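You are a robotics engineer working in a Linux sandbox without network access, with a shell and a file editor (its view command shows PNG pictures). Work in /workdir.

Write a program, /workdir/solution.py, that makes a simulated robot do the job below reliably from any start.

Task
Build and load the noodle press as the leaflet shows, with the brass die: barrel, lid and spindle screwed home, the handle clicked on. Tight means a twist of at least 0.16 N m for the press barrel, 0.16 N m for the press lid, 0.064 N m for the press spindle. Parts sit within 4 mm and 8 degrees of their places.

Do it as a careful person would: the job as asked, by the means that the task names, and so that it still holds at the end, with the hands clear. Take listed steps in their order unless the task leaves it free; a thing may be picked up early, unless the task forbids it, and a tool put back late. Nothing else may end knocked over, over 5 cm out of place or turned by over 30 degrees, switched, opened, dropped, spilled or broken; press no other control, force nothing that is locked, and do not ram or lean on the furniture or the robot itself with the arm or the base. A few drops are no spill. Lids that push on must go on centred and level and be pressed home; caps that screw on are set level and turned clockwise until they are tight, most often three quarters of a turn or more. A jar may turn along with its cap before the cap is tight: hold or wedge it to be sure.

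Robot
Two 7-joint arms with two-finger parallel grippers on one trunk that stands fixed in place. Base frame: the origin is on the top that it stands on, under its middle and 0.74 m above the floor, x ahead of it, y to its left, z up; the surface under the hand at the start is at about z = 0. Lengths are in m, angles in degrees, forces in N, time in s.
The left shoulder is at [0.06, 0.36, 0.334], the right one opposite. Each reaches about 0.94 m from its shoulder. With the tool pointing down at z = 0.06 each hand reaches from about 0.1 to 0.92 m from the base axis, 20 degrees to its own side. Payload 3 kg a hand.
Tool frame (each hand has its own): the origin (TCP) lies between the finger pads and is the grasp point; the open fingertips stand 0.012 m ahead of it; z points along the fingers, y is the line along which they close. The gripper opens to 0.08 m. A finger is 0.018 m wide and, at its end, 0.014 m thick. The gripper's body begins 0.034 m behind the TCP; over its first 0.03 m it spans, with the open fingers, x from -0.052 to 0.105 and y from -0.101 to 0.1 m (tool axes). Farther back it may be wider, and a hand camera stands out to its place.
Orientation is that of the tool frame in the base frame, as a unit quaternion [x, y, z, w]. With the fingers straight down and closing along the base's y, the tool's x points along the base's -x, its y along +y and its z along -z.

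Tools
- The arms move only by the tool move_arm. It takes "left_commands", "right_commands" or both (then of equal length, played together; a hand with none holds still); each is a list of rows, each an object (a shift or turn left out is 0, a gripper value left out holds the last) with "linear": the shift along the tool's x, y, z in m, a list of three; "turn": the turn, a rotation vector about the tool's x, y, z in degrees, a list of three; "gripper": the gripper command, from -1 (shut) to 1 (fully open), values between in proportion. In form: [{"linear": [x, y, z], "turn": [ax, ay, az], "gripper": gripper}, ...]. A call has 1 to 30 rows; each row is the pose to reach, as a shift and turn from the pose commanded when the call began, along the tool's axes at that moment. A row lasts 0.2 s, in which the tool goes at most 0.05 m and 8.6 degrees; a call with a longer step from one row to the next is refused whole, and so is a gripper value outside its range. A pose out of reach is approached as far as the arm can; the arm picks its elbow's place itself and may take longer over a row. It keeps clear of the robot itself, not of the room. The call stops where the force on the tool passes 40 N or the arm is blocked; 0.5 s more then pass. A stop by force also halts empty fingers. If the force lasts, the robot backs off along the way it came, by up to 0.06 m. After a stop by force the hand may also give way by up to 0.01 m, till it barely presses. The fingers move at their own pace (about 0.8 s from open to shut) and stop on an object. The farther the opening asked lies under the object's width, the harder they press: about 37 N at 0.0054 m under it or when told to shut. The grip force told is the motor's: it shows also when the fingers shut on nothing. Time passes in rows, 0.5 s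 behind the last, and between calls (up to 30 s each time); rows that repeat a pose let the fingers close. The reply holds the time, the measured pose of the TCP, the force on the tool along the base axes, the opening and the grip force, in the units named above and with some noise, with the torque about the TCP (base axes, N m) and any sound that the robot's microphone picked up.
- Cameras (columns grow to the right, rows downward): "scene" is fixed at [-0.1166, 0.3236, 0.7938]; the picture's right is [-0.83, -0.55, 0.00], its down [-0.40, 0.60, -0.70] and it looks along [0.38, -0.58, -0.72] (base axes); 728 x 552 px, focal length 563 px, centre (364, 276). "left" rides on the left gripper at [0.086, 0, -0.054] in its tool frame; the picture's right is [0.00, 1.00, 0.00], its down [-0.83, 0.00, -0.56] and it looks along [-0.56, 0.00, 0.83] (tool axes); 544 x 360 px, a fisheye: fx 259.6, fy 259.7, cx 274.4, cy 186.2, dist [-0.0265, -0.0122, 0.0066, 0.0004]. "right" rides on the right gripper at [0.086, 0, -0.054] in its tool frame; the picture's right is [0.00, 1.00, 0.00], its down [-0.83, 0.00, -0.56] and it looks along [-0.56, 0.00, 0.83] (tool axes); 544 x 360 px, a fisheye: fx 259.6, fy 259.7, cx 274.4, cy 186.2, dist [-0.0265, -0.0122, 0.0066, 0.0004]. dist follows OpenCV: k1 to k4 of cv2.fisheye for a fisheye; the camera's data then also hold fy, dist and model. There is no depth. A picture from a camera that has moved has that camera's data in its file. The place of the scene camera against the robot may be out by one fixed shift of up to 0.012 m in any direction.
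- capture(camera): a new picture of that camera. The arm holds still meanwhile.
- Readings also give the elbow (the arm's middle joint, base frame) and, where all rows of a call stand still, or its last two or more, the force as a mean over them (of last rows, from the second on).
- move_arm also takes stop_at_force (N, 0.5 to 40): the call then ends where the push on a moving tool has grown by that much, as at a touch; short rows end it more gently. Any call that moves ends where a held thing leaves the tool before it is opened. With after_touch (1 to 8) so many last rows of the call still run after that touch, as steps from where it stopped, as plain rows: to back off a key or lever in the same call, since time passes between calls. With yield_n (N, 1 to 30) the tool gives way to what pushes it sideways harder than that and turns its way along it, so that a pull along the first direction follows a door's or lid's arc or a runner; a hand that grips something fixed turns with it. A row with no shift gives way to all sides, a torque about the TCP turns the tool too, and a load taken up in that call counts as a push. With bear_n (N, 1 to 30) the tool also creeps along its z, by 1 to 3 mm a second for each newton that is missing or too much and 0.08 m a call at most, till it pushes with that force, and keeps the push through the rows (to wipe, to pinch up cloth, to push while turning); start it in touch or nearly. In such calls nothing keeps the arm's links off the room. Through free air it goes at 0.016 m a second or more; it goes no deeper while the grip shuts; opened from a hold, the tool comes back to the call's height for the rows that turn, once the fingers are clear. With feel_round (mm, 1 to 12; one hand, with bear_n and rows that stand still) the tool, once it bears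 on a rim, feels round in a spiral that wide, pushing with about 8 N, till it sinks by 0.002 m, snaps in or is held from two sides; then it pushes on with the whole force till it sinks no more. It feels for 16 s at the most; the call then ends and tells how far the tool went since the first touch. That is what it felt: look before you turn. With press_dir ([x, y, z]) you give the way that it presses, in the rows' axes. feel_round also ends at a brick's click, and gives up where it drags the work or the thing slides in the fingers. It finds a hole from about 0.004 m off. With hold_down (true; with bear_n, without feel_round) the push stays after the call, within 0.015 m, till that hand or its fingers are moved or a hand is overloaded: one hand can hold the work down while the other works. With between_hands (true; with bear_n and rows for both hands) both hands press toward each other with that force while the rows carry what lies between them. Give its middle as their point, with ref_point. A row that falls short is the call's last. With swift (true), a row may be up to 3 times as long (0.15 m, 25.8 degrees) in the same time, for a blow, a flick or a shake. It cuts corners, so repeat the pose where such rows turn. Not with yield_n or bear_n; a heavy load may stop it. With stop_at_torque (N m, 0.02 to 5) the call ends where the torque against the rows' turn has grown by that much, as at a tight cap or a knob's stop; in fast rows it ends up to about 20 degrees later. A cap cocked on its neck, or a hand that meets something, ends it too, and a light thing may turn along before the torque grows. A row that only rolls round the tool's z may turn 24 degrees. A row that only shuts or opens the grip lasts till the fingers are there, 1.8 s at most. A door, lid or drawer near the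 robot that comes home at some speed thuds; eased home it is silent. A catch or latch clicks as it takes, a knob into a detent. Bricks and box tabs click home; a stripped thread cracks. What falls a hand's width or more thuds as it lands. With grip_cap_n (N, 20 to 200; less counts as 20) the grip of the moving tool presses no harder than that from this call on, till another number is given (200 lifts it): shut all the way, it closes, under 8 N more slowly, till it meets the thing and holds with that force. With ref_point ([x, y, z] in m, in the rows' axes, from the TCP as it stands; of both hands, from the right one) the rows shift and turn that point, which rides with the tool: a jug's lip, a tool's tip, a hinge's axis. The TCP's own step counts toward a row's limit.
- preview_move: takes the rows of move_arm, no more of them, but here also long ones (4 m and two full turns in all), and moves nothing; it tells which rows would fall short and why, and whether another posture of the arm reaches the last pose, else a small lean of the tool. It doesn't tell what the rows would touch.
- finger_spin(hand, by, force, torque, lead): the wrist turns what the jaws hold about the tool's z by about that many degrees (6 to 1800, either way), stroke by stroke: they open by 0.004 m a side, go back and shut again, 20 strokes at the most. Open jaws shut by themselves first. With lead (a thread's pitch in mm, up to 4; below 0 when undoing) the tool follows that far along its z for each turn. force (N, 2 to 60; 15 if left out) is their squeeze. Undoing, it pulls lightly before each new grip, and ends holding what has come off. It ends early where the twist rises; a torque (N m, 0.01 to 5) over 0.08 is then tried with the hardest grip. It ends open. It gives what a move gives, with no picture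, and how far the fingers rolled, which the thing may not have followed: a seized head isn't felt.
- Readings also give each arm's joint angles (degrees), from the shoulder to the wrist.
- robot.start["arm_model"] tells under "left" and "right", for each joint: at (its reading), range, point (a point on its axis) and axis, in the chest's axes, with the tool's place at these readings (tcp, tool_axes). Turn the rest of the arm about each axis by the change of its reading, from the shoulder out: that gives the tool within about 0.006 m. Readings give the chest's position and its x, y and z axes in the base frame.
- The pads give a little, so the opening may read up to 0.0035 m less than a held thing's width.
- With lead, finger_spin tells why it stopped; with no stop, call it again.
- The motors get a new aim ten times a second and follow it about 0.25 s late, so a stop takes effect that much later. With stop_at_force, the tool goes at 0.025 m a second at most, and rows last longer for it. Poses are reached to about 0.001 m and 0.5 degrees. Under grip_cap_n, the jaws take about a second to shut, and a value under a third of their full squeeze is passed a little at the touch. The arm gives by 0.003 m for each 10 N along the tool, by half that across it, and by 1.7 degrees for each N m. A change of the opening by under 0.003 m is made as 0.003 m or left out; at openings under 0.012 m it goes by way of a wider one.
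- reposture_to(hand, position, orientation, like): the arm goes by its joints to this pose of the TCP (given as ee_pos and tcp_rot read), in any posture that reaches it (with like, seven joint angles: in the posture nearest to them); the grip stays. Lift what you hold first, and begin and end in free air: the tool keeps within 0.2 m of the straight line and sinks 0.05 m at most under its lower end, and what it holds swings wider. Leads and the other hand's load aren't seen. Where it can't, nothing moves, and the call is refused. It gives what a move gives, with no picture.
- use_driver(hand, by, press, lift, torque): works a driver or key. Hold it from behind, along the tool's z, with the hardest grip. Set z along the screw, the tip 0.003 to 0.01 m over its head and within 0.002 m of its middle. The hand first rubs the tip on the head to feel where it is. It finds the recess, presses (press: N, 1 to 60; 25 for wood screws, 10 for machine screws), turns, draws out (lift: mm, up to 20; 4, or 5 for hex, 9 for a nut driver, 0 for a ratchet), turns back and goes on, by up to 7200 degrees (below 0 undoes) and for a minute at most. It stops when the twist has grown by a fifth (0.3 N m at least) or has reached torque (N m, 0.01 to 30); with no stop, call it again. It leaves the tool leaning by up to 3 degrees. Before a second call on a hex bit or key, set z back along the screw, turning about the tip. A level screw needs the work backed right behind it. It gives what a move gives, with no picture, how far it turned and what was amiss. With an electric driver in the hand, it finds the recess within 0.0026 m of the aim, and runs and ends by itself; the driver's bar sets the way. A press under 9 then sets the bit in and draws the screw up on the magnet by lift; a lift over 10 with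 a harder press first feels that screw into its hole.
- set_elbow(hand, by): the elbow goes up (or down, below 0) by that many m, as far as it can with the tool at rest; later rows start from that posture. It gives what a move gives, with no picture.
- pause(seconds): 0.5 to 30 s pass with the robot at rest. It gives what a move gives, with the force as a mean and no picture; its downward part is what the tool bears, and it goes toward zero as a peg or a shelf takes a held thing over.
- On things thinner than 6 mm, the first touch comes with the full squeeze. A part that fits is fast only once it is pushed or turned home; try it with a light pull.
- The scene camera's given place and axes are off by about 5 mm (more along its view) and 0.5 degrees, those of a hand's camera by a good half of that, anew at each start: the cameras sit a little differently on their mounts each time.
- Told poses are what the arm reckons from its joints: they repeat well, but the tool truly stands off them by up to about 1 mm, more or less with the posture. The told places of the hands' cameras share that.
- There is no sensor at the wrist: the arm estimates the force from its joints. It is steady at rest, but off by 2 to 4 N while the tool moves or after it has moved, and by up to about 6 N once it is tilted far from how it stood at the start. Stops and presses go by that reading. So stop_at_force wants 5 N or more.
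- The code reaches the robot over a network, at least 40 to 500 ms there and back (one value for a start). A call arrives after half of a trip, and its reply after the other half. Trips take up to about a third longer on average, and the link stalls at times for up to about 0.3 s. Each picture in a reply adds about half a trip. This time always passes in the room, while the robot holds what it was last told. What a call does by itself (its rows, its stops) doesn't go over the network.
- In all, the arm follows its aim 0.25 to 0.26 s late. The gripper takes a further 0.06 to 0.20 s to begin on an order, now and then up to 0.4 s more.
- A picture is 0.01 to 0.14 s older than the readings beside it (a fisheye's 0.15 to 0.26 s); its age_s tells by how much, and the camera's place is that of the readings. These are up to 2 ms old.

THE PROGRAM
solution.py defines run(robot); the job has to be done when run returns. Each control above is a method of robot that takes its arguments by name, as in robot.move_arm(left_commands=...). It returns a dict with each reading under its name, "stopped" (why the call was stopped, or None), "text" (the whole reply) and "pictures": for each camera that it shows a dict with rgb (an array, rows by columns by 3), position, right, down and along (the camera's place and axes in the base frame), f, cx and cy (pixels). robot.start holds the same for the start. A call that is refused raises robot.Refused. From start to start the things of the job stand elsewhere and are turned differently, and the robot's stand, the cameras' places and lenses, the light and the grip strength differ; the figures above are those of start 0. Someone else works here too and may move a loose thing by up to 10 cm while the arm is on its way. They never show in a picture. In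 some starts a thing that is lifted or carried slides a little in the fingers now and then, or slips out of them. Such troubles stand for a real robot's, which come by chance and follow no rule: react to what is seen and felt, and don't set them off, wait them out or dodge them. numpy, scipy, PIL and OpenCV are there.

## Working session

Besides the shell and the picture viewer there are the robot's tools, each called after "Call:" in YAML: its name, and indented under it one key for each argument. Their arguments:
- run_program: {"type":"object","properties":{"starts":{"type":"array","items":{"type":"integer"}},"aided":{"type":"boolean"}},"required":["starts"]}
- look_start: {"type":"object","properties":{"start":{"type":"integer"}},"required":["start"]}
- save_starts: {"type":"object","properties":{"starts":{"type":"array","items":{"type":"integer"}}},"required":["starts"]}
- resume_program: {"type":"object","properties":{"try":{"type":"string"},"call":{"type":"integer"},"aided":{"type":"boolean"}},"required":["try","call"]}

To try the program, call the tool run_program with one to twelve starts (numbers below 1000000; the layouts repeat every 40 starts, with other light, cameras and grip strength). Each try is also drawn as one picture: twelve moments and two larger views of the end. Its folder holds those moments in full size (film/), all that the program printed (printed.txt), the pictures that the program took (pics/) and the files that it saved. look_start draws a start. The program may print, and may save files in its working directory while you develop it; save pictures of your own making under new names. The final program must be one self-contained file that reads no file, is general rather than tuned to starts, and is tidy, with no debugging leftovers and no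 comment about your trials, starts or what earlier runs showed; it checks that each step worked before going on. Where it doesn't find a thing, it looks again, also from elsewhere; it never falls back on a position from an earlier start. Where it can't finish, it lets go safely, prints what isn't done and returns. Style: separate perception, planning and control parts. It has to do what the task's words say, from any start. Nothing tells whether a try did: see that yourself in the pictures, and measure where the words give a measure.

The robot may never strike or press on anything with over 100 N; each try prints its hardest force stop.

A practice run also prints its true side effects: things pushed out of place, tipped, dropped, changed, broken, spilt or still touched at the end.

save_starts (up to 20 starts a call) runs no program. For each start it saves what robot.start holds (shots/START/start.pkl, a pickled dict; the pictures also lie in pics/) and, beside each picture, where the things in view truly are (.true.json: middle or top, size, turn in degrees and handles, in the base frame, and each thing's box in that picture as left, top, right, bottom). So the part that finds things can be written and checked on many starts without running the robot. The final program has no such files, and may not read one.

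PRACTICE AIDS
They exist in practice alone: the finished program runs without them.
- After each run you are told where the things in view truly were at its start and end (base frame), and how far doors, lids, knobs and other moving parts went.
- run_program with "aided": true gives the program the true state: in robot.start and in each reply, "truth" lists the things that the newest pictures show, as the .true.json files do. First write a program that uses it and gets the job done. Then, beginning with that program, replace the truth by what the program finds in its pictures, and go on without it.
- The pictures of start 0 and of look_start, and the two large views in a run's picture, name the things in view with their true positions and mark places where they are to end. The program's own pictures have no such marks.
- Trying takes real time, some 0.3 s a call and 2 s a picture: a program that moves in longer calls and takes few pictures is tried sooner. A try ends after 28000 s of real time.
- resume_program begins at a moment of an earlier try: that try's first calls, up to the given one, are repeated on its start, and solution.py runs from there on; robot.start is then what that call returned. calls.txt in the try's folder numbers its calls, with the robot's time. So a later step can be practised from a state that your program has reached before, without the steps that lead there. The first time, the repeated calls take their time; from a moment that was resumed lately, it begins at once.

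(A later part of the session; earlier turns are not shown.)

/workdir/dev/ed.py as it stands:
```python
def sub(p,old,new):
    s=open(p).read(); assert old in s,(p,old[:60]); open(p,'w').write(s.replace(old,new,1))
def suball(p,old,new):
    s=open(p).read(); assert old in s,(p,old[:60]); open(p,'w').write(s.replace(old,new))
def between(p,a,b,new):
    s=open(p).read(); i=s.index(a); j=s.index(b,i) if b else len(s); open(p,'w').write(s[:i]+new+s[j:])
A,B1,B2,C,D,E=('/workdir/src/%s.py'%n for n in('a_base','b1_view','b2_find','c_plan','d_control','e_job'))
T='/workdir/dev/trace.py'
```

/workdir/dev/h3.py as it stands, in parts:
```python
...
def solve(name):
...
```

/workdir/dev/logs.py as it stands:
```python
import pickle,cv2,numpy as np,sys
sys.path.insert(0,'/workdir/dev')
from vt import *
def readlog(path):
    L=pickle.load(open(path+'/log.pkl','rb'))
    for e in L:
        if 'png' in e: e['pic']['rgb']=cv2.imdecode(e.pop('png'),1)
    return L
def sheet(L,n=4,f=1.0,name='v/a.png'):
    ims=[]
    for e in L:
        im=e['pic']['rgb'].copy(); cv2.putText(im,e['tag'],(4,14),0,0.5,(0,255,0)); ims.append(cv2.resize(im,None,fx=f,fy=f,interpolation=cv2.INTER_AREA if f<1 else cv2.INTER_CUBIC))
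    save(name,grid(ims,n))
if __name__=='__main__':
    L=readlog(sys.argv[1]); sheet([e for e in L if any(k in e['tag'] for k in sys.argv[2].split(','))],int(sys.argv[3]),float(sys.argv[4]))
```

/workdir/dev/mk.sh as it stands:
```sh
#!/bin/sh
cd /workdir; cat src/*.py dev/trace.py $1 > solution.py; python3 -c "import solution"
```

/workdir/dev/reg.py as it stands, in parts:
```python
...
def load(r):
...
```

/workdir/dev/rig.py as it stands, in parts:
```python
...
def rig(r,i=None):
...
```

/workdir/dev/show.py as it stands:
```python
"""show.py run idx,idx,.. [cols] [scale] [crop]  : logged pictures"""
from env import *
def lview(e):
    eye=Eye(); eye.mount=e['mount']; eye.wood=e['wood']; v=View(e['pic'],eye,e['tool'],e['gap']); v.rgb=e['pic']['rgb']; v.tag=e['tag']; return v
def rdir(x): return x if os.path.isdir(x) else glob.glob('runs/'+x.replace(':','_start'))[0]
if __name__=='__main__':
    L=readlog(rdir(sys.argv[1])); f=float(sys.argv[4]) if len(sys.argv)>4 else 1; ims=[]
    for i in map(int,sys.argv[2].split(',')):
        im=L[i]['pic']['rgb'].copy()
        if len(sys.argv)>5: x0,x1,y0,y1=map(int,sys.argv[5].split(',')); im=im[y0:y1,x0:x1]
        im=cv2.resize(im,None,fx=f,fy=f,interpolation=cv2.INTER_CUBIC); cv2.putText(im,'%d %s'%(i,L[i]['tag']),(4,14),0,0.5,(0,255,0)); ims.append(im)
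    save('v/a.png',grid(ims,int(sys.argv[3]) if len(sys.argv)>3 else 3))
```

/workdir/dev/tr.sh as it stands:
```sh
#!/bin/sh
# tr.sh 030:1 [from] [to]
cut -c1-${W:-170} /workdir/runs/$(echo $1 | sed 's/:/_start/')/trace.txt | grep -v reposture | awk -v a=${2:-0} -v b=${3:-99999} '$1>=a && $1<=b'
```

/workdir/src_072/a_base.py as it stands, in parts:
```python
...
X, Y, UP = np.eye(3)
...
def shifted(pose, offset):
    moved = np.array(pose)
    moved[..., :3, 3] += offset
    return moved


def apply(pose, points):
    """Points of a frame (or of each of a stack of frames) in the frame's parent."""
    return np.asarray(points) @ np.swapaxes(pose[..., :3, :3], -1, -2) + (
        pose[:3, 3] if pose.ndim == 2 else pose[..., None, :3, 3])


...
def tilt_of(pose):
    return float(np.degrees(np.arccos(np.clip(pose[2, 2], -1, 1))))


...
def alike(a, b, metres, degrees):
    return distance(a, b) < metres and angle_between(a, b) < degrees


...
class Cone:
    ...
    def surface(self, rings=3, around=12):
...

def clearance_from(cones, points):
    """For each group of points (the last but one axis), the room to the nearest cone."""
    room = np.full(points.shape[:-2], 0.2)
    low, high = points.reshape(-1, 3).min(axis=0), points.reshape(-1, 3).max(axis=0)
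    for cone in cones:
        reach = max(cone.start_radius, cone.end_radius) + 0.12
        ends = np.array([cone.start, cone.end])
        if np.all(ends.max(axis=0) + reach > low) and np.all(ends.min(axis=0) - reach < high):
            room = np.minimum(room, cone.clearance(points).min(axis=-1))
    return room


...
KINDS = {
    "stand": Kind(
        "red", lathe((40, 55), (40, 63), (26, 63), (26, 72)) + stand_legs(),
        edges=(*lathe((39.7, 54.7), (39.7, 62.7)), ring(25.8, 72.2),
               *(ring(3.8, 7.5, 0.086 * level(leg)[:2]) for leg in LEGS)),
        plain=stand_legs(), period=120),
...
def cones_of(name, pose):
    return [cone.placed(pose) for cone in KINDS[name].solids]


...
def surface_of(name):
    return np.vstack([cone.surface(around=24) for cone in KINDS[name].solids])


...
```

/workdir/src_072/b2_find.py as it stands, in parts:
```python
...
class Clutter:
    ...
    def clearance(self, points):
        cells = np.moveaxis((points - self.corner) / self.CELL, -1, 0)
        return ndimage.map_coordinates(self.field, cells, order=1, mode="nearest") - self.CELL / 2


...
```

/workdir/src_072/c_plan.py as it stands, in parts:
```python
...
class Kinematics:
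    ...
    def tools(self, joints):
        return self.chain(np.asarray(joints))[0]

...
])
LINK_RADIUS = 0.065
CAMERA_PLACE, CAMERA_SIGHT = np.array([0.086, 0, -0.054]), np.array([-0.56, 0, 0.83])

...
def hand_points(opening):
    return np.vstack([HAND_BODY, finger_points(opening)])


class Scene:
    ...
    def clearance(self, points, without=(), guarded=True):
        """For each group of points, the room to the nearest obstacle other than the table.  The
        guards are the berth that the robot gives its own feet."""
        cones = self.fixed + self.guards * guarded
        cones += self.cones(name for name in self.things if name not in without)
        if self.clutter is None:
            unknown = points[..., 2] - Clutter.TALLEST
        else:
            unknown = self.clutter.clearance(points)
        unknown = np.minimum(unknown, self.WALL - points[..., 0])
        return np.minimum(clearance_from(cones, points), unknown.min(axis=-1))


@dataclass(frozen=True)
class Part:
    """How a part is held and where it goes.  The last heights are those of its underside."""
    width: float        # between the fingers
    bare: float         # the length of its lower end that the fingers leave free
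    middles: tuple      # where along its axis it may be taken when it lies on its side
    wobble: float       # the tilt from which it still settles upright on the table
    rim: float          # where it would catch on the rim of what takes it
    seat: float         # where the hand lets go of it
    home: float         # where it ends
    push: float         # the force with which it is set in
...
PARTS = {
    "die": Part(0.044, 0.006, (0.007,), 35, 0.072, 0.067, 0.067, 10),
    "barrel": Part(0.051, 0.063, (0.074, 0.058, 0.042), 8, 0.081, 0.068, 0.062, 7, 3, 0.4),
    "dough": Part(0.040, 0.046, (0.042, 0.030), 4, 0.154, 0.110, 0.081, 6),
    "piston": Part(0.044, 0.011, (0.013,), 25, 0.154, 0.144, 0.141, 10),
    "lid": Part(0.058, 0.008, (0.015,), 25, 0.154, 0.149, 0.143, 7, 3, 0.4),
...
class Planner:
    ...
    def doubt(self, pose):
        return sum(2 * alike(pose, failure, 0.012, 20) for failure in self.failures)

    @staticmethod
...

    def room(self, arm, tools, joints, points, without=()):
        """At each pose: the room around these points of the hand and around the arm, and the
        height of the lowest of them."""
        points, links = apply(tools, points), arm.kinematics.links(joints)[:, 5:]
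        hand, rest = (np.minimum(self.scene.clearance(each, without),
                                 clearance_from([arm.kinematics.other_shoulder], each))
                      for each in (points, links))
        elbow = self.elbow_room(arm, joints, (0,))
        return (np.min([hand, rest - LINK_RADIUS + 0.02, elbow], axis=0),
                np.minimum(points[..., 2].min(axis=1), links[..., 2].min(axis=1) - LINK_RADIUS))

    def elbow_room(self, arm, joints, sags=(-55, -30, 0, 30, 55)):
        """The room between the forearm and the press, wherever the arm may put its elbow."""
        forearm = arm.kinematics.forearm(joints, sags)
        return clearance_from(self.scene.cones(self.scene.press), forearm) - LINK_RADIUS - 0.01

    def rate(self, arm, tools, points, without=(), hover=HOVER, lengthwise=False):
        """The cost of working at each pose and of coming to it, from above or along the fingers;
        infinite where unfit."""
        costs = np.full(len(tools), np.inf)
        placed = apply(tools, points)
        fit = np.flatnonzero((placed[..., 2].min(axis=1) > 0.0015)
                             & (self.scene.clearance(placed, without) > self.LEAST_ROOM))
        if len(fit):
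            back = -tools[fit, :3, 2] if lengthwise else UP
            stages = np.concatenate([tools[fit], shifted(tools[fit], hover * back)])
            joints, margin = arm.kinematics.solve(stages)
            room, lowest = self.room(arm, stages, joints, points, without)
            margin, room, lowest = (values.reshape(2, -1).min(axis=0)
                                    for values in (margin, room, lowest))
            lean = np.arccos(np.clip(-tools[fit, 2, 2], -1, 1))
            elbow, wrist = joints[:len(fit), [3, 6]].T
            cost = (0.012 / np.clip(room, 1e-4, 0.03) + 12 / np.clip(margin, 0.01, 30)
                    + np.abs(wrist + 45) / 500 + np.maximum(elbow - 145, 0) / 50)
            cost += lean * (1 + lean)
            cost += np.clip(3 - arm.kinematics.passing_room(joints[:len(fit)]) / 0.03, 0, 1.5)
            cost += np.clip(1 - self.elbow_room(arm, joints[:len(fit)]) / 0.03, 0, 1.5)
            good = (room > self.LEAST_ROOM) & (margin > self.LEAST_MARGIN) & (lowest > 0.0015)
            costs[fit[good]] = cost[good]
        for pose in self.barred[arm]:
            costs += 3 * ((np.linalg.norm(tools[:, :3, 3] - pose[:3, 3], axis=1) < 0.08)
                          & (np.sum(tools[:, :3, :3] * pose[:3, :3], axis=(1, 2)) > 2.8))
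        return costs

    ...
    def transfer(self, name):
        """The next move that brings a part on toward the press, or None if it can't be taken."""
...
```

Call:
run_program:
  starts: [23,29]
  aided: true

```text
start 23: the program ran to its end; ended at 987 s after 446 calls; force stops 0; side effects: none; picture: runs/074_start23/film.png
truly, at the start (base frame, m): rice dough roll middle [0.384, 0.359, 0.034], turned 87.0 degrees; press piston middle [0.259, -0.161, 0.012], turned -87.0 degrees; press barrel middle [0.395, 0.157, 0.027], turned -50.0 degrees; press lid middle [0.235, 0.144, 0.019], turned -67.0 degrees; press spindle middle [0.316, -0.067, 0.056], turned -70.0 degrees; press handle middle [0.399, -0.135, 0.012], turned 88.0 degrees; leaflet middle [0.654, 0.113, 0.133], turned -88.0 degrees; spindle block middle [0.316, -0.067, 0.015], turned 110.0 degrees; dough saucer middle [0.384, 0.359, 0.007], turned 87.0 degrees
truly, at the end (base frame, m): press piston middle [0.31, 0.04, 0.153], turned -87.0 degrees; press barrel middle [0.31, 0.04, 0.108], turned 165.0 degrees; press lid middle [0.31, 0.04, 0.162], turned -54.0 degrees; press spindle middle [0.31, 0.04, 0.217], turned -30.0 degrees; press handle middle [0.31, 0.04, 0.264], turned 90.0 degrees
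Trying again, as the left hand met something on its way down.
Trying again, as the left hand met something on its way down.
Trying again, as the left hand met something on its way down.
Trying again, as the left hand met something on its way down.
Trying again, as the left hand met something on its way down.
Trying again, as the left hand met something on its way down.
The press is built and loaded.

start 29: the program ran to its end; ended at 806 s after 379 calls; force stops 0; side effects: none; picture: runs/074_start29/film.png
truly, at the start (base frame, m): brass vermicelli die middle [0.375, -0.12, 0.007], turned 83.0 degrees; rice dough roll middle [0.249, 0.185, 0.034], turned 109.0 degrees; press piston middle [0.461, -0.307, 0.012], turned -24.0 degrees; press barrel middle [0.311, 0.008, 0.027], turned 108.0 degrees; press lid middle [0.222, -0.281, 0.019], turned 164.0 degrees; press spindle middle [0.246, -0.37, 0.056], turned -95.0 degrees; press handle middle [0.192, -0.549, 0.012], turned -15.0 degrees; leaflet middle [0.603, -0.033, 0.133], turned -83.0 degrees; spindle block middle [0.246, -0.37, 0.015], turned 85.0 degrees; steel ribbon die middle [0.21, 0.08, 0.007], turned -90.0 degrees; dough saucer middle [0.249, 0.185, 0.007], turned 109.0 degrees
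truly, at the end (base frame, m): press piston middle [0.26, -0.16, 0.153], turned -39.0 degrees; press barrel middle [0.26, -0.16, 0.108], turned 3.0 degrees; press lid middle [0.222, -0.281, 0.019], turned 164.0 degrees; press spindle middle [0.249, -0.371, 0.056], turned -97.0 degrees; press handle middle [0.192, -0.549, 0.012], turned -15.0 degrees
Trying again, as the right hand met something on its way down.
Trying again, as the right hand met something on its way down.
Trying again, as the right hand met something on its way down.
Trying again, as the right hand met something on its way down.
Trying again, as the right hand met something on its way down.
Trying again, as the right hand met something on its way down.
Trying again, as the right hand met something on its way down.
Trying again, as the right hand met something on its way down.
Trying again, as the right hand met something on its way down.
Stopped, as the lid could not be fitted.
Not fitted: lid, spindle, handle.
```

```bash
cd /workdir && W=260 dev/tr.sh 074:23 | grep -v -e reposture -e RECOVER -e TROUBLE| sed -n '/FIT barrel/,/leaning/p' | grep -v " see "; echo;  W=260 dev/tr.sh 074:29 | grep -v -e reposture -e RECOVER -e TROUBLE | sed -n '/FIT lid/,$p' | grep -v " see " | head -24
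```

```text
 198.7 FIT barrel
 198.7  plan barrel left press lean 60->33 open 0.069 cost 7.2 cpu 0.3
 224.1    TOUCH stopped in row 8 (left hand): the force on the tool changed by as much as was asked; the commanded pose now lies on the row's line, as far along as th [414.2, 134.6, 44.8] [2.3, -0.3, 2.3] [-0.13, 0.11, 0.28] [20.0, 45.0, 18.0, 105.0, -20.0, 94
 224.1   feel True to 0.0264 at [414.2, 134.6, 44.8]  [2.3, -0.3, 2.3]
 236.5  plan barrel left press lean 60->33 open 0.069 cost 8.9 cpu 0.3
 249.9    TOUCH stopped in row 7 (left hand): the force on the tool changed by as much as was asked; the commanded pose now lies on the row's line, as far along as th [412.7, 134.7, 46.2] [-0.2, -1.8, 2.1] [-0.13, 0.14, 0.04] [13.0, 47.0, 26.0, 104.0, -24.0, 9
 249.9   feel True to 0.0264 at [412.7, 134.7, 46.2]  [-0.2, -1.8, 2.1]
 262.4  plan barrel left press lean 60->33 open 0.069 cost 10.8 cpu 0.3
 274.5    TOUCH stopped in row 7 (left hand): the force on the tool changed by as much as was asked; the commanded pose now lies on the row's line, as far along as th [412.4, 134.3, 45.8] [-0.4, -0.5, 4.9] [-0.41, -0.03, 0.01] [6.0, 51.0, 35.0, 104.0, -29.0, 9
 274.5   feel True to 0.0264 at [412.4, 134.3, 45.8]  [-0.4, -0.5, 4.9]
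 287.1  plan barrel left press lean 60->33 open 0.069 cost 13.2 cpu 0.3
 301.9    TOUCH stopped in row 7 (left hand): the force on the tool changed by as much as was asked; the commanded pose now lies on the row's line, as far along as th [413.7, 134.2, 47.0] [-0.2, -0.9, -0.4] [0.1, 0.12, 0.14] [-1.0, 55.0, 43.0, 103.0, -35.0, 10
 301.9   feel True to 0.0264 at [413.7, 134.2, 47.0]  [-0.2, -0.9, -0.4]
 314.4  plan barrel left press lean 60->33 open 0.069 cost 14.5 cpu 0.3
 326.8    TOUCH stopped in row 7 (left hand): the force on the tool changed by as much as was asked; the commanded pose now lies on the row's line, as far along as th [413.2, 133.7, 45.8] [1.7, -1.4, -1.4] [0.2, 0.11, 0.13] [-102.0, -56.0, 137.0, 105.0, 17.0, 
 326.8   feel True to 0.0264 at [413.2, 133.7, 45.8]  [1.7, -1.4, -1.4]
 339.2  plan barrel left press lean 60->33 open 0.069 cost 16.7 cpu 0.3
 351.5    TOUCH stopped in row 8 (left hand): the force on the tool changed by as much as was asked; the commanded pose now lies on the row's line, as far along as th [413.4, 133.1, 46.7] [0.5, -2.4, -0.5] [0.18, -0.06, 0.05] [-105.0, -53.0, 140.0, 105.0, 14.0
 351.5   feel True to 0.0264 at [413.4, 133.1, 46.7]  [0.5, -2.4, -0.5]
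 364.0  plan barrel right table [0.412, 0.245, 0.03] tilt 93 lean 0->0 open 0.069 cost 3.3 cpu 2.1
 401.7  gripped 41 0.34/1.00 moved [-0.9, 0.0, -0.0] 0.0 deg err [-1.6, 1.9, 0.7] tilt 93/93 gap 0.0499 
 406.9  slide 42 0.66 [-0.0, 0.0, -0.0] 0.0 deg err [-0.1, 1.4, 0.3] tilt 93/93 (before err [-0.1, 1.4, 0.3] tilt 93/93)
 412.3   feel False to 0.0270 at [419.2, 203.6, 27.7] part z 0.0295 [-0.6, 2.0, 0.5]
 425.8  plan barrel right press lean 30->63 open 0.069 cost 2.4 cpu 0.7
 442.2  gripped 46 0.30/1.00 moved [-0.1, 0.0, 0.1] 0.0 deg err [0.0, -0.2, 0.7] tilt 93/93 gap 0.0499 
 451.5  slide 47 0.75 [-0.4, -0.0, 0.7] 0.3 deg err [-0.4, -0.7, -0.9] tilt 1/0 (before err [-0.6, -0.7, -0.2] tilt 0/0)
 457.6   feel True to 0.1369 at [309.7, 40.0, 142.3] part z 0.0681 [1.0, 2.0, -2.3]
 465.9  leaning 48 0.52 0.8 deg err [-0.9, 0.2, -1.6] tilt 1/0

 552.0 FIT lid
 552.0  plan lid right press lean 45->45 open 0.076 cost 6.5 cpu 0.3
 578.1    TOUCH stopped in row 3 (right hand): the force on the tool changed by as much as was asked; the commanded pose now lies on the row's line, as far along as t [223.4, -281.7, 63.3] [2.4, -0.9, 1.2] [-0.14, 0.02, -0.23] [-1.0, 4.0, 8.0, 169.0, 33.0, 50.
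 578.1   feel True to 0.0228 at [223.4, -281.7, 63.3]  [2.4, -0.9, 1.2]
 590.2  plan lid right press lean 45->45 open 0.076 cost 8.5 cpu 0.3
 604.4    TOUCH stopped in row 3 (right hand): the force on the tool changed by as much as was asked; the commanded pose now lies on the row's line, as far along as t [222.9, -281.8, 63.6] [0.4, -1.0, -1.2] [0.02, 0.01, -0.3] [2.0, 4.0, 6.0, 169.0, 33.0, 50.0,
 604.4   feel True to 0.0228 at [222.9, -281.8, 63.6]  [0.4, -1.0, -1.2]
 616.7  plan lid right press lean 45->45 open 0.076 cost 10.5 cpu 0.3
 631.3    TOUCH stopped in row 4 (right hand): the force on the tool changed by as much as was asked; the commanded pose now lies on the row's line, as far along as t [223.5, -281.3, 62.2] [1.3, -0.9, 0.3] [-0.15, 0.04, -0.23] [3.0, 4.0, 4.0, 169.0, 33.0, 50.0
 631.3   feel True to 0.0228 at [223.5, -281.3, 62.2]  [1.3, -0.9, 0.3]
 643.6  plan lid right press lean 45->45 open 0.076 cost 12.5 cpu 0.4
 657.9    TOUCH stopped in row 3 (right hand): the force on the tool changed by as much as was asked; the commanded pose now lies on the row's line, as far along as t [223.3, -281.5, 63.6] [-1.1, -1.4, -0.6] [0.1, -0.11, -0.41] [4.0, 4.0, 3.0, 169.0, 33.0, 50.
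 657.9   feel True to 0.0228 at [223.3, -281.5, 63.6]  [-1.1, -1.4, -0.6]
 670.1  plan lid right press lean 45->45 open 0.076 cost 14.5 cpu 0.4
 686.0    TOUCH stopped in row 4 (right hand): the force on the tool changed by as much as was asked; the commanded pose now lies on the row's line, as far along as t [223.1, -281.7, 62.3] [1.6, -1.6, 2.8] [-0.23, 0.09, -0.23] [6.0, 4.0, 2.0, 169.0, 34.0, 50.0
 686.0   feel True to 0.0228 at [223.1, -281.7, 62.3]  [1.6, -1.6, 2.8]
 698.1  plan lid right press lean 45->45 open 0.076 cost 16.5 cpu 0.4
 714.0    TOUCH stopped in row 3 (right hand): the force on the tool changed by as much as was asked; the commanded pose now lies on the row's line, as far along as t [222.7, -281.9, 62.9] [1.1, -1.2, 1.5] [-0.08, -0.09, -0.28] [6.0, 4.0, 1.0, 169.0, 33.0, 50.
 714.0   feel True to 0.0228 at [222.7, -281.9, 62.9]  [1.1, -1.2, 1.5]
 726.1  plan lid right press lean 45->45 open 0.076 cost 18.5 cpu 0.4
 742.0    TOUCH stopped in row 3 (right hand): the force on the tool changed by as much as was asked; the commanded pose now lies on the row's line, as far along as t [222.6, -281.6, 63.9] [1.3, -0.2, 0.1] [-0.1, 0.19, -0.26] [7.0, 4.0, 1.0, 169.0, 33.0, 51.0,
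 742.0   feel True to 0.0228 at [222.6, -281.6, 63.9]  [1.3, -0.2, 0.1]
 754.2  plan lid right press lean 45->45 open 0.076 cost 20.5 cpu 0.4
 768.5    TOUCH stopped in row 3 (right hand): the force on the tool changed by as much as was asked; the commanded pose now lies on the row's line, as far along as t [222.4, -281.7, 63.6] [0.2, -1.2, -1.0] [0.0, 0.0, -0.27] [7.0, 4.0, 0.0, 169.0, 33.0, 50.0, 
```

```bash
cd /workdir && cat > /tmp/k2.py <<'EOF'
import sys; sys.path.insert(0,'dev')
from show import *
BOX=np.array([[(-0.018,-0.1,-0.06),(0.018,0.1,-0.034)],[(-0.023,-0.102,-0.11),(0.023,0.102,-0.06)],[(-0.053,-0.018,-0.083),(-0.023,.018,-0.043)],[(0.075,-0.017,-0.083),(0.105,0.017,-0.05)]])
s=pickle.load(open('shots/4/start.pkl','rb'))
for run,name,z in (('074:23','barrel',0.046),('074:29','lid',0.063)):
    L=readlog(rdir(run)); i=next(i for i,e in enumerate(L) if e['tag']=='confirm '+name); e=L[i]; tool=e['tool'].copy(); tool[2,3]=z
    print(run,i,np.round(tool,3)[:3].tolist(),np.round(e['joints']))
    for n,p in e['things'].items():
        pts=apply(p,np.vstack([c.surface(rings=12,around=24) for c in KINDS[n].solids])); loc=apply(np.linalg.inv(tool),pts)
        g=np.maximum(BOX[:,0]-loc[:,None],loc[:,None]-BOX[:,1]); d=np.linalg.norm(np.maximum(g,0),axis=-1)+np.minimum(g.max(-1),0)
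        k=np.unravel_index(d.argmin(),d.shape)
        old=clearance_from(cones_of(n,p),apply(tool,hand_points(0.07)))
        if d.min()<0.04 or old<0.04: print('  ',n,'box %.4f'%d.min(),k[1],np.round(loc[k[0]],3),'world',np.round(pts[k[0]],3),'points %.4f'%old)
EOF
python3 /tmp/k2.py; python3 dev/show.py 074:29 $(python3 - <<'EOF'
import sys; sys.path.insert(0,'/workdir/dev')
from show import *
L=readlog(rdir('074:29')); print(next(i for i,e in enumerate(L) if e['tag']=='confirm lid'))
EOF
) 1 1; ls runs/074_start29/film
```

```text
074:23 22 [[-0.321, 0.762, -0.563, 0.411], [0.382, 0.647, 0.66, 0.135], [0.867, -0.003, -0.498, 0.046]] [ 20.  40.  20. 107. -19.  97.   1.]
   stand box -0.0055 0 [-0.012 -0.093 -0.04 ] world [0.367 0.043 0.055] points -0.0035
   die box 0.0203 0 [ 0.02 -0.12 -0.03] world [0.33  0.045 0.078] points 0.0201
   barrel box 0.0141 0 [-0.006  0.001 -0.02 ] world [0.425 0.12  0.051] points 0.0087
074:29 43 [[-0.611, 0.5, -0.614, 0.223], [0.352, 0.866, 0.356, -0.28], [0.709, 0.001, -0.705, 0.063]] [ -1.  -1.   8. 170.  32.  55.   8.]
   stand box 0.0295 0 [-0.007  0.111 -0.007] world [ 0.287 -0.188  0.063] points 0.0170
   block box 0.0293 2 [-0.068 -0.031 -0.021] world [ 0.262 -0.338  0.03 ] points 0.0290
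   die box 0.0304 0 [ 0.02   0.111 -0.006] world [ 0.27  -0.179  0.081] points 0.0304
   dough box 0.0260 0 [ 0.032  0.112 -0.016] world [ 0.269 -0.177  0.097] points 0.0258
   lid box 0.0450 0 [-0.026 -0.001  0.01 ] world [ 0.232 -0.286  0.037] points 0.0217
   spindle box -0.0121 1 [-0.011 -0.064 -0.072] world [ 0.242 -0.364  0.106] points 0.0006
   barrel box 0.0204 0 [ 0.032  0.109 -0.022] world [ 0.272 -0.182  0.101] points 0.0203
00_0s.png
01_27s.png
02_57s.png
03_113s.png
04_150s.png
05_191s.png
06_242s.png
07_300s.png
08_380s.png
09_542s.png
10_670s.png
11_806s.png
```

```bash
cd /workdir && cat > /tmp/e4.py <<'EOF'
exec(open('/workdir/dev/ed.py').read())
sub(A,'''    low, high = points.reshape(-1, 3).min(axis=0), points.reshape(-1, 3).max(axis=0)
''','''    low, high = bounds(points)
''')
sub(A,'''def clearance_from(cones, points):''','''def bounds(points):
    points = points.reshape(-1, 3)
    return points.min(axis=0, initial=np.inf), points.max(axis=0, initial=-np.inf)


def clearance_from(cones, points):''')
sub(C,'''LINK_RADIUS = 0.065
''','''PALM = (((0, 0, -0.047), (0.018, 0.1, 0.013)),   # its two boxes, by their middles and half sizes
        ((0, 0, -0.085), (0.023, 0.102, 0.025)))
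LINK_RADIUS = 0.065
''')
sub(C,'''        return np.minimum(clearance_from(cones, points), unknown.min(axis=-1))
''','''        return np.minimum(clearance_from(cones, points), unknown.min(axis=-1))

    def palm_room(self, tools, without=()):
        """At each pose, the room between the hand's broad faces and the things, whose tips and
        rims could slip between any points that stand for the hand."""
        low, high = bounds(tools[:, :3, 3])
        points = np.vstack([apply(pose, surface_of(name)[::2]) for name, pose in self.things.items()
                            if name not in without] or [np.zeros((0, 3))])
        points = points[np.all((points > low - 0.18) & (points < high + 0.18), axis=1)]
        local = apply(np.linalg.inv(tools), points)
        return np.min([np.linalg.norm(np.maximum(np.abs(local - middle) - half, 0), axis=-1)
                       for middle, half in PALM], axis=(0, 2), initial=0.2)
''')
between(C,'''    def room(self, arm, tools''','''    def elbow_room(''','''    def hand_room(self, tools, points, without):
        return np.minimum(self.scene.clearance(apply(tools, points), without),
                          self.scene.palm_room(tools, without))

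    def room(self, arm, tools, joints, points, without=()):
        """At each pose: the room around these points of the hand and around the arm, and the
        height of the lowest of them."""
        placed, links = apply(tools, points), arm.kinematics.links(joints)[:, 5:]
        shoulder = [arm.kinematics.other_shoulder]
        rest = np.minimum(self.scene.clearance(links, without), clearance_from(shoulder, links))
        rooms = [self.hand_room(tools, points, without), clearance_from(shoulder, placed),
                 rest - LINK_RADIUS + 0.02, self.elbow_room(arm, joints, (0,))]
        return (np.min(rooms, axis=0),
                np.minimum(placed[..., 2].min(axis=1), links[..., 2].min(axis=1) - LINK_RADIUS))

''')
between(C,'''        costs = np.full(len(tools), np.inf)
        placed = apply(tools, points)''','''            joints, margin = arm.kinematics.solve(stages)''','''        costs = np.full(len(tools), np.inf)
        backs = hover * np.where(lengthwise, -tools[:, :3, 2], UP)
        fit = np.flatnonzero(apply(tools, points)[..., 2].min(axis=1) > 0.0015)
        for share in (0, 0.25, 0.5, 0.75):
            passed = shifted(tools[fit], share * backs[fit])
            fit = fit[self.hand_room(passed, points, without) > self.LEAST_ROOM]
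        if len(fit):
            stages = np.concatenate([tools[fit], shifted(tools[fit], backs[fit])])
''')
sub(C,'''        return sum(2 * alike(pose, failure, 0.012, 20) for failure in self.failures)
''','''        """The cost of trying a pose again; what has failed twice is not tried any more."""
        count = sum(alike(pose, failure, 0.012, 20) for failure in self.failures)
        return 2 * count if count < 2 else np.inf
''')
EOF
python3 /tmp/e4.py && awk 'length>100{print FILENAME":"FNR":"$0}' src/*.py; dev/mk.sh; cat dev/h3.py dev/env.py dev/rig.py | cut -c1-220
```

```text
from show import *
from rig import rig,plot
sc,pl=rig('056:48',63); rng=np.random.default_rng(int(sys.argv[2]) if len(sys.argv)>2 else 0); name=sys.argv[1]
def solve(name):
    steps=''; pl.failures.clear()
    for k in range(4):
        t=pl.transfer(name)
        if t: return steps+('P' if t.rest is None else 'T')
        try: s=pl.shove(name)
        except Trouble: return steps+'x'
        steps+='d' if s.on_top else 's'; sc.things[name]=shifted(sc.things[name],s.shift)
    return steps+'x'
sc.press=['stand']+list(PARTS)[:list(PARTS).index(name)]
for n in list(PARTS)[list(PARTS).index(name)+1:]: sc.things.pop(n,None)
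out=[]
for k in range(int(sys.argv[3]) if len(sys.argv)>3 else 10):
    side=rng.choice([-1,1]); b=rng.uniform(-70,70); rest=KINDS[name].rests[0] if name in('handle','barrel','spindle') else rng.choice([0,90]); yaw=b+rng.uniform(-35,35)+(90 if name=='handle' else 0)+rng.choice([0,180])
    c=np.array([.06,.36*side,0])
    for r in np.arange(.08,.2,.002):
        p=resting(name,rest,yaw+(90 if name!='handle' else 0)-90*(name!='handle'),c+r*level(b))
        if np.linalg.norm((apply(p,surface_of(name))-c)[:,:2],axis=1).min()>.096: break
    sc.things[name]=p; t0=time.time(); out.append('%+d/%.0f/r%.0f:%s'%(side,b*side,r*1000,solve(name)))
print(name,' '.join(out))
import sys,glob,time,pickle,os
sys.path.insert(0,'/workdir/dev')
from logs import readlog,save,grid
exec(''.join(open(f).read() for f in sorted(glob.glob('/workdir/src/*.py'))))
np.set_printoptions(precision=4,suppress=True,linewidth=170)
RUNS=sorted(glob.glob('runs/026_*')+glob.glob('runs/027_*'))
NAMES={'brass vermicelli die':'die','rice dough roll':'dough','press piston':'piston','press barrel':'barrel','press lid':'lid','press spindle':'spindle','press handle':'handle','dough saucer':'saucer','spindle block':'b
HT=dict(die=.014,dough=.06,piston=.024,barrel=.092,lid=.037,spindle=.1,handle=.023,saucer=.014,block=.03,ribbon=.014,leaflet=.265)
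def true_pose(n,t):
    R=turn(UP,t['yaw'])@turn(Y,t['tilt']) if t['tilt']>45 else turn(UP,t['yaw'])
    return frame(np.array(t['centre'])-R[:,2]*HT[n]/2,R)
def truth(es):
    T={}
    for e in es:
        for t in e['truth']:
            if t['name'] in NAMES: T[NAMES[t['name']]]=true_pose(NAMES[t['name']],t)
    if 'ribbon' in T: T['stand']=frame((T['ribbon'][0,3]+.05,T['ribbon'][1,3]-.24,0))
    return T
def mkview(e,eyes):
    v=View(e['pic'],eyes[e['arm']],e['tool'],e['gap']); v.rgb=e['pic']['rgb']; v.tag=e['tag']; return v
def set_wood(eyes,L):
    for a,eye in eyes.items():
        vs=[mkview(e,eyes) for e in L if e['tag']=='survey' and e['arm']==a]
        G=box_points(np.linspace(.15,.5,30),np.linspace(-.6,.5,80),(0,))
        eye.wood=np.median(np.vstack([sample(v.chroma,v.project(G))[sample(v.free,v.project(G))>.99] for v in vs]),0)
def overlay(v,items,f=3,box=None,pad=25,size=None):
    im=cv2.resize(v.rgb,None,fx=f,fy=f,interpolation=cv2.INTER_CUBIC); allp=[]
    im=np.clip(im*(110/max(np.median(v.rgb),60)),0,255).astype(np.uint8)
    cs,_=cv2.findContours(cv2.resize(v.free,None,fx=f,fy=f).round().astype(np.uint8),cv2.RETR_LIST,cv2.CHAIN_APPROX_NONE); cv2.drawContours(im,cs,-1,(255,0,255),1)
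    for j,(n,pose) in enumerate(items):
        E=Edges(v,n,pose,3); allp.append(E.pixels)
        for u,w in E.pixels: cv2.circle(im,(int(round((u+.5)*f-.5)),int(round((w+.5)*f-.5))),1,[(0,255,0),(0,255,255),(255,255,0)][j%3],-1)
    if size:
        c=(allp[0].mean(0) if len(allp[0]) else np.array([272,180]))*f; im=cv2.getRectSubPix(im,(size,size),tuple(map(float,c)))
    cv2.putText(im,v.tag,(3,13),0,.45,(255,255,255))
    return im
def prepared(r):
    L=readlog(r); eyes={a:Eye() for a in('left','right')}; set_wood(eyes,L); T=truth(L[:8]); S={}
    for a in eyes:
        vs=[mkview(e,eyes) for e in L if e['tag']=='stand' and e['arm']==a]
        if len(vs)>=3: S[a]=calibrate(eyes[a],T['stand'],vs)[0]
    return L,eyes,T,S
def ortho(v,o,u,w,n,res,tick=0.01):
    a=(np.arange(n)-n/2+.5)*res; P=o+a[None,:,None]*u+a[:,None,None]*w
    im=np.clip(sample(v.rgb,v.project(P))*1.5,0,255).astype(np.uint8)
    for k in range(-20,21):
        for j in range(-20,21): cv2.circle(im,(int(n/2+k*tick/res),int(n/2+j*tick/res)),1 if (k or j) else 3,(0,255,255),-1)
    return im
"""rig(run): scene + planner rebuilt from a logged run (survey views for the clutter, things from log entry i)"""
from env import *
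class FA:
    def __init__(s,st,n):
        s.name=n; s.kinematics=Kinematics(st,n); s.side=s.kinematics.side; s.gap=.08; s.parked=False; s.grasp=None
        s.aim=frame((0.42,0.44*s.side,0.36),hand_axes(0)); s.joints=s.kinematics.solve(s.aim[None])[0][0]
def rig(r,i=None):
    r='runs/'+r.replace(':','_start'); k=int(r.split('start')[1]); cache='/tmp/rig_%s.pkl'%r.split('/')[1]
    st=pickle.load(open('shots/%d/start.pkl'%(k%20),'rb')); arms=[FA(st,n) for n in('left','right')]; sc=Scene([a.kinematics.shoulder for a in arms])
    if not os.path.exists(cache):
        L=readlog(r); n=next(j for j,e in enumerate(L) if not e['tag'].startswith('sweep')); vs=[]
        for e in L[:n]:
            eye=Eye(); eye.wood=[x for x in L[n:] if x['arm']==e['arm']][0]['wood']; vs.append(View(e['pic'],eye,e['tool'],e['gap']))
        sc.things=dict(L[n]['things']); cl=Clutter(Chart(vs),sc.fixed+sc.guards+sc.cones(KINDS))
        cl.chart=cl.known=None; pickle.dump((cl.__dict__,[(e['tag'],e['things'],e['mounted']) for e in L]),open(cache,'wb'))
    d,S=pickle.load(open(cache,'rb')); sc.clutter=Clutter.__new__(Clutter); sc.clutter.__dict__=d
    if i is None: i=next(j for j,e in enumerate(S) if e[0].startswith('confirm'))
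    sc.things={k:v.copy() for k,v in S[i][1].items()}; sc.press=list(S[i][2])
    return sc,Planner(sc,arms)
def plot(sc,c,half=.22,n=440,extra=(),mark=None):
    a=(np.arange(n)/n*2-1)*half; P=np.stack([c[0]-a[:,None]+0*a,c[1]-a[None]+0*a[:,None],0*a[:,None]+0*a],-1)
    h=ndimage.map_coordinates(sc.clutter.heights,np.moveaxis(((P-sc.clutter.corner)/Clutter.CELL)[...,:2],-1,0),order=0)
    im=np.zeros((n,n,3),np.uint8)+30; im[h>0]=np.c_[np.clip(90+h[h>0]*1500,0,255),0*h[h>0]+60,0*h[h>0]+60]
    f=lambda p:np.rint(np.stack([(c[1]-p[...,1])/half+1,(c[0]-p[...,0])/half+1],-1)*n/2).astype(np.int32)
    for name,cones in [('',sc.fixed)]+[(k,sc.cones([k])) for k in sc.things]:
        for cone in cones: cv2.polylines(im,[cv2.convexHull(f(cone.surface(2,24)))],True,(255,255,0) if name==mark else (200,200,200),1)
    for pts in extra:
        for p in f(pts): cv2.circle(im,tuple(p.tolist()),1,(0,255,0),-1)
    return im
```

```bash
cd /workdir && cat > dev/h5.py <<'EOF'
"""first plan for each part in logged runs: h5.py glob out"""
import sys; sys.path.insert(0,'/workdir/dev')
import env
if len(sys.argv)>3: exec(''.join(open(f).read() for f in sorted(env.glob.glob(sys.argv[3]+'/*.py'))),env.__dict__)
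from rig import *
out={}
for d in sorted(sum((glob.glob('runs/'+g) for g in sys.argv[1].split(',')),[])):
    r=d[5:].replace('_start',':'); rig(r); _,S=pickle.load(open('/tmp/rig_%s.pkl'%d[5:],'rb'))
    for name in PARTS:
        i=next((j for j,e in enumerate(S) if e[0]=='confirm '+name),None)
        if i is None: continue
        sc,pl=rig(r,i); t0=time.process_time(); t=pl.transfer(name)
        out[r,name]=(None if t is None else ('P' if t.rest is None else 'T',t.grasp.arm.name,round(180-tilt_of(t.grasp.tool)),round(t.grasp.cost,1)),time.process_time()-t0)
pickle.dump(out,open(sys.argv[2],'wb'))
EOF
(python3 dev/h5.py '070_*,072_*,074_*' /tmp/new.pkl; echo done new) && python3 dev/h5.py '070_*,072_*,074_*' /tmp/old.pkl src_072; python3 - <<'EOF'
import pickle
a,b=(pickle.load(open('/tmp/%s.pkl'%x,'rb')) for x in('old','new'))
print(len(a),'cpu',sum(v[1] for v in a.values()),sum(v[1] for v in b.values()),max(v[1] for v in b.values()))
for k in a:
    x,y=a[k][0],b[k][0]
    if (x is None)!=(y is None) or x and (x[:3]!=y[:3] or abs(x[3]-y[3])>0.3) or y is None or y[3]>4: print(k,x,y)
EOF
```

```text
done new
175 cpu 82.92496653400003 128.7281402819999 3.6886165200000107
('070:88', 'lid') ('P', 'left', 15, np.float64(3.7)) ('P', 'left', 30, np.float64(3.3))
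('070:88', 'handle') ('P', 'right', 30, np.float64(4.8)) ('P', 'right', 30, np.float64(4.8))
('070:91', 'handle') ('P', 'left', 30, np.float64(7.3)) ('P', 'left', 30, np.float64(7.3))
('070:94', 'barrel') ('T', 'left', 15, np.float64(5.6)) ('T', 'left', 15, np.float64(5.6))
('070:95', 'barrel') None None
('070:99', 'barrel') None None
('072:127', 'barrel') None None
('072:128', 'handle') ('P', 'right', 30, np.float64(4.4)) ('P', 'right', 30, np.float64(4.4))
('072:131', 'handle') ('P', 'left', 35, np.float64(7.3)) ('P', 'left', 35, np.float64(7.3))
('074:23', 'barrel') ('P', 'left', 60, np.float64(7.2)) ('T', 'right', 0, np.float64(3.6))
('074:29', 'lid') ('P', 'right', 45, np.float64(6.5)) ('P', 'left', 10, np.float64(5.8))
```

```bash
cd /workdir && ls && cat dev/mk.sh && wc -l src/*.py && diff -r src src_072 | head -150
```

```text
dev
pics
runs
shots
solution.py
src
src_041
src_047
src_050
src_063
src_072
start0
trace.txt
v
#!/bin/sh
cd /workdir; cat src/*.py dev/trace.py $1 > solution.py; python3 -c "import solution"
   313 src/a_base.py
   278 src/b1_view.py
   364 src/b2_find.py
   647 src/c_plan.py
   334 src/d_control.py
   490 src/e_job.py
  2426 total
diff -r src/a_base.py src_072/a_base.py
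129,133d128
< def bounds(points):
<     points = points.reshape(-1, 3)
<     return points.min(axis=0, initial=np.inf), points.max(axis=0, initial=-np.inf)
< 
< 
137c132
<     low, high = bounds(points)
---
>     low, high = points.reshape(-1, 3).min(axis=0), points.reshape(-1, 3).max(axis=0)
diff -r src/c_plan.py src_072/c_plan.py
111,112d110
< PALM = (((0, 0, -0.047), (0.018, 0.1, 0.013)),   # its two boxes, by their middles and half sizes
<         ((0, 0, -0.085), (0.023, 0.102, 0.025)))
178,188d175
<     def palm_room(self, tools, without=()):
<         """At each pose, the room between the hand's broad faces and the things, whose tips and
<         rims could slip between any points that stand for the hand."""
<         low, high = bounds(tools[:, :3, 3])
<         points = np.vstack([apply(pose, surface_of(name)[::2]) for name, pose in self.things.items()
<                             if name not in without] or [np.zeros((0, 3))])
<         points = points[np.all((points > low - 0.18) & (points < high + 0.18), axis=1)]
<         local = apply(np.linalg.inv(tools), points)
<         return np.min([np.linalg.norm(np.maximum(np.abs(local - middle) - half, 0), axis=-1)
<                        for middle, half in PALM], axis=(0, 2), initial=0.2)
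< 
283,285c270
<         """The cost of trying a pose again; what has failed twice is not tried any more."""
<         count = sum(alike(pose, failure, 0.012, 20) for failure in self.failures)
<         return 2 * count if count < 2 else np.inf
---
>         return sum(2 * alike(pose, failure, 0.012, 20) for failure in self.failures)
295,298d279
<     def hand_room(self, tools, points, without):
<         return np.minimum(self.scene.clearance(apply(tools, points), without),
<                           self.scene.palm_room(tools, without))
< 
302,308c283,289
<         placed, links = apply(tools, points), arm.kinematics.links(joints)[:, 5:]
<         shoulder = [arm.kinematics.other_shoulder]
<         rest = np.minimum(self.scene.clearance(links, without), clearance_from(shoulder, links))
<         rooms = [self.hand_room(tools, points, without), clearance_from(shoulder, placed),
<                  rest - LINK_RADIUS + 0.02, self.elbow_room(arm, joints, (0,))]
<         return (np.min(rooms, axis=0),
<                 np.minimum(placed[..., 2].min(axis=1), links[..., 2].min(axis=1) - LINK_RADIUS))
---
>         points, links = apply(tools, points), arm.kinematics.links(joints)[:, 5:]
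>         hand, rest = (np.minimum(self.scene.clearance(each, without),
>                                  clearance_from([arm.kinematics.other_shoulder], each))
>                       for each in (points, links))
>         elbow = self.elbow_room(arm, joints, (0,))
>         return (np.min([hand, rest - LINK_RADIUS + 0.02, elbow], axis=0),
>                 np.minimum(points[..., 2].min(axis=1), links[..., 2].min(axis=1) - LINK_RADIUS))
319,323c300,302
<         backs = hover * np.where(lengthwise, -tools[:, :3, 2], UP)
<         fit = np.flatnonzero(apply(tools, points)[..., 2].min(axis=1) > 0.0015)
<         for share in (0, 0.25, 0.5, 0.75):
<             passed = shifted(tools[fit], share * backs[fit])
<             fit = fit[self.hand_room(passed, points, without) > self.LEAST_ROOM]
---
>         placed = apply(tools, points)
>         fit = np.flatnonzero((placed[..., 2].min(axis=1) > 0.0015)
>                              & (self.scene.clearance(placed, without) > self.LEAST_ROOM))
325c304,305
<             stages = np.concatenate([tools[fit], shifted(tools[fit], backs[fit])])
---
>             back = -tools[fit, :3, 2] if lengthwise else UP
>             stages = np.concatenate([tools[fit], shifted(tools[fit], hover * back)])
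```

```bash
cd /workdir && dev/mk.sh && echo ok
```

```text
ok
```

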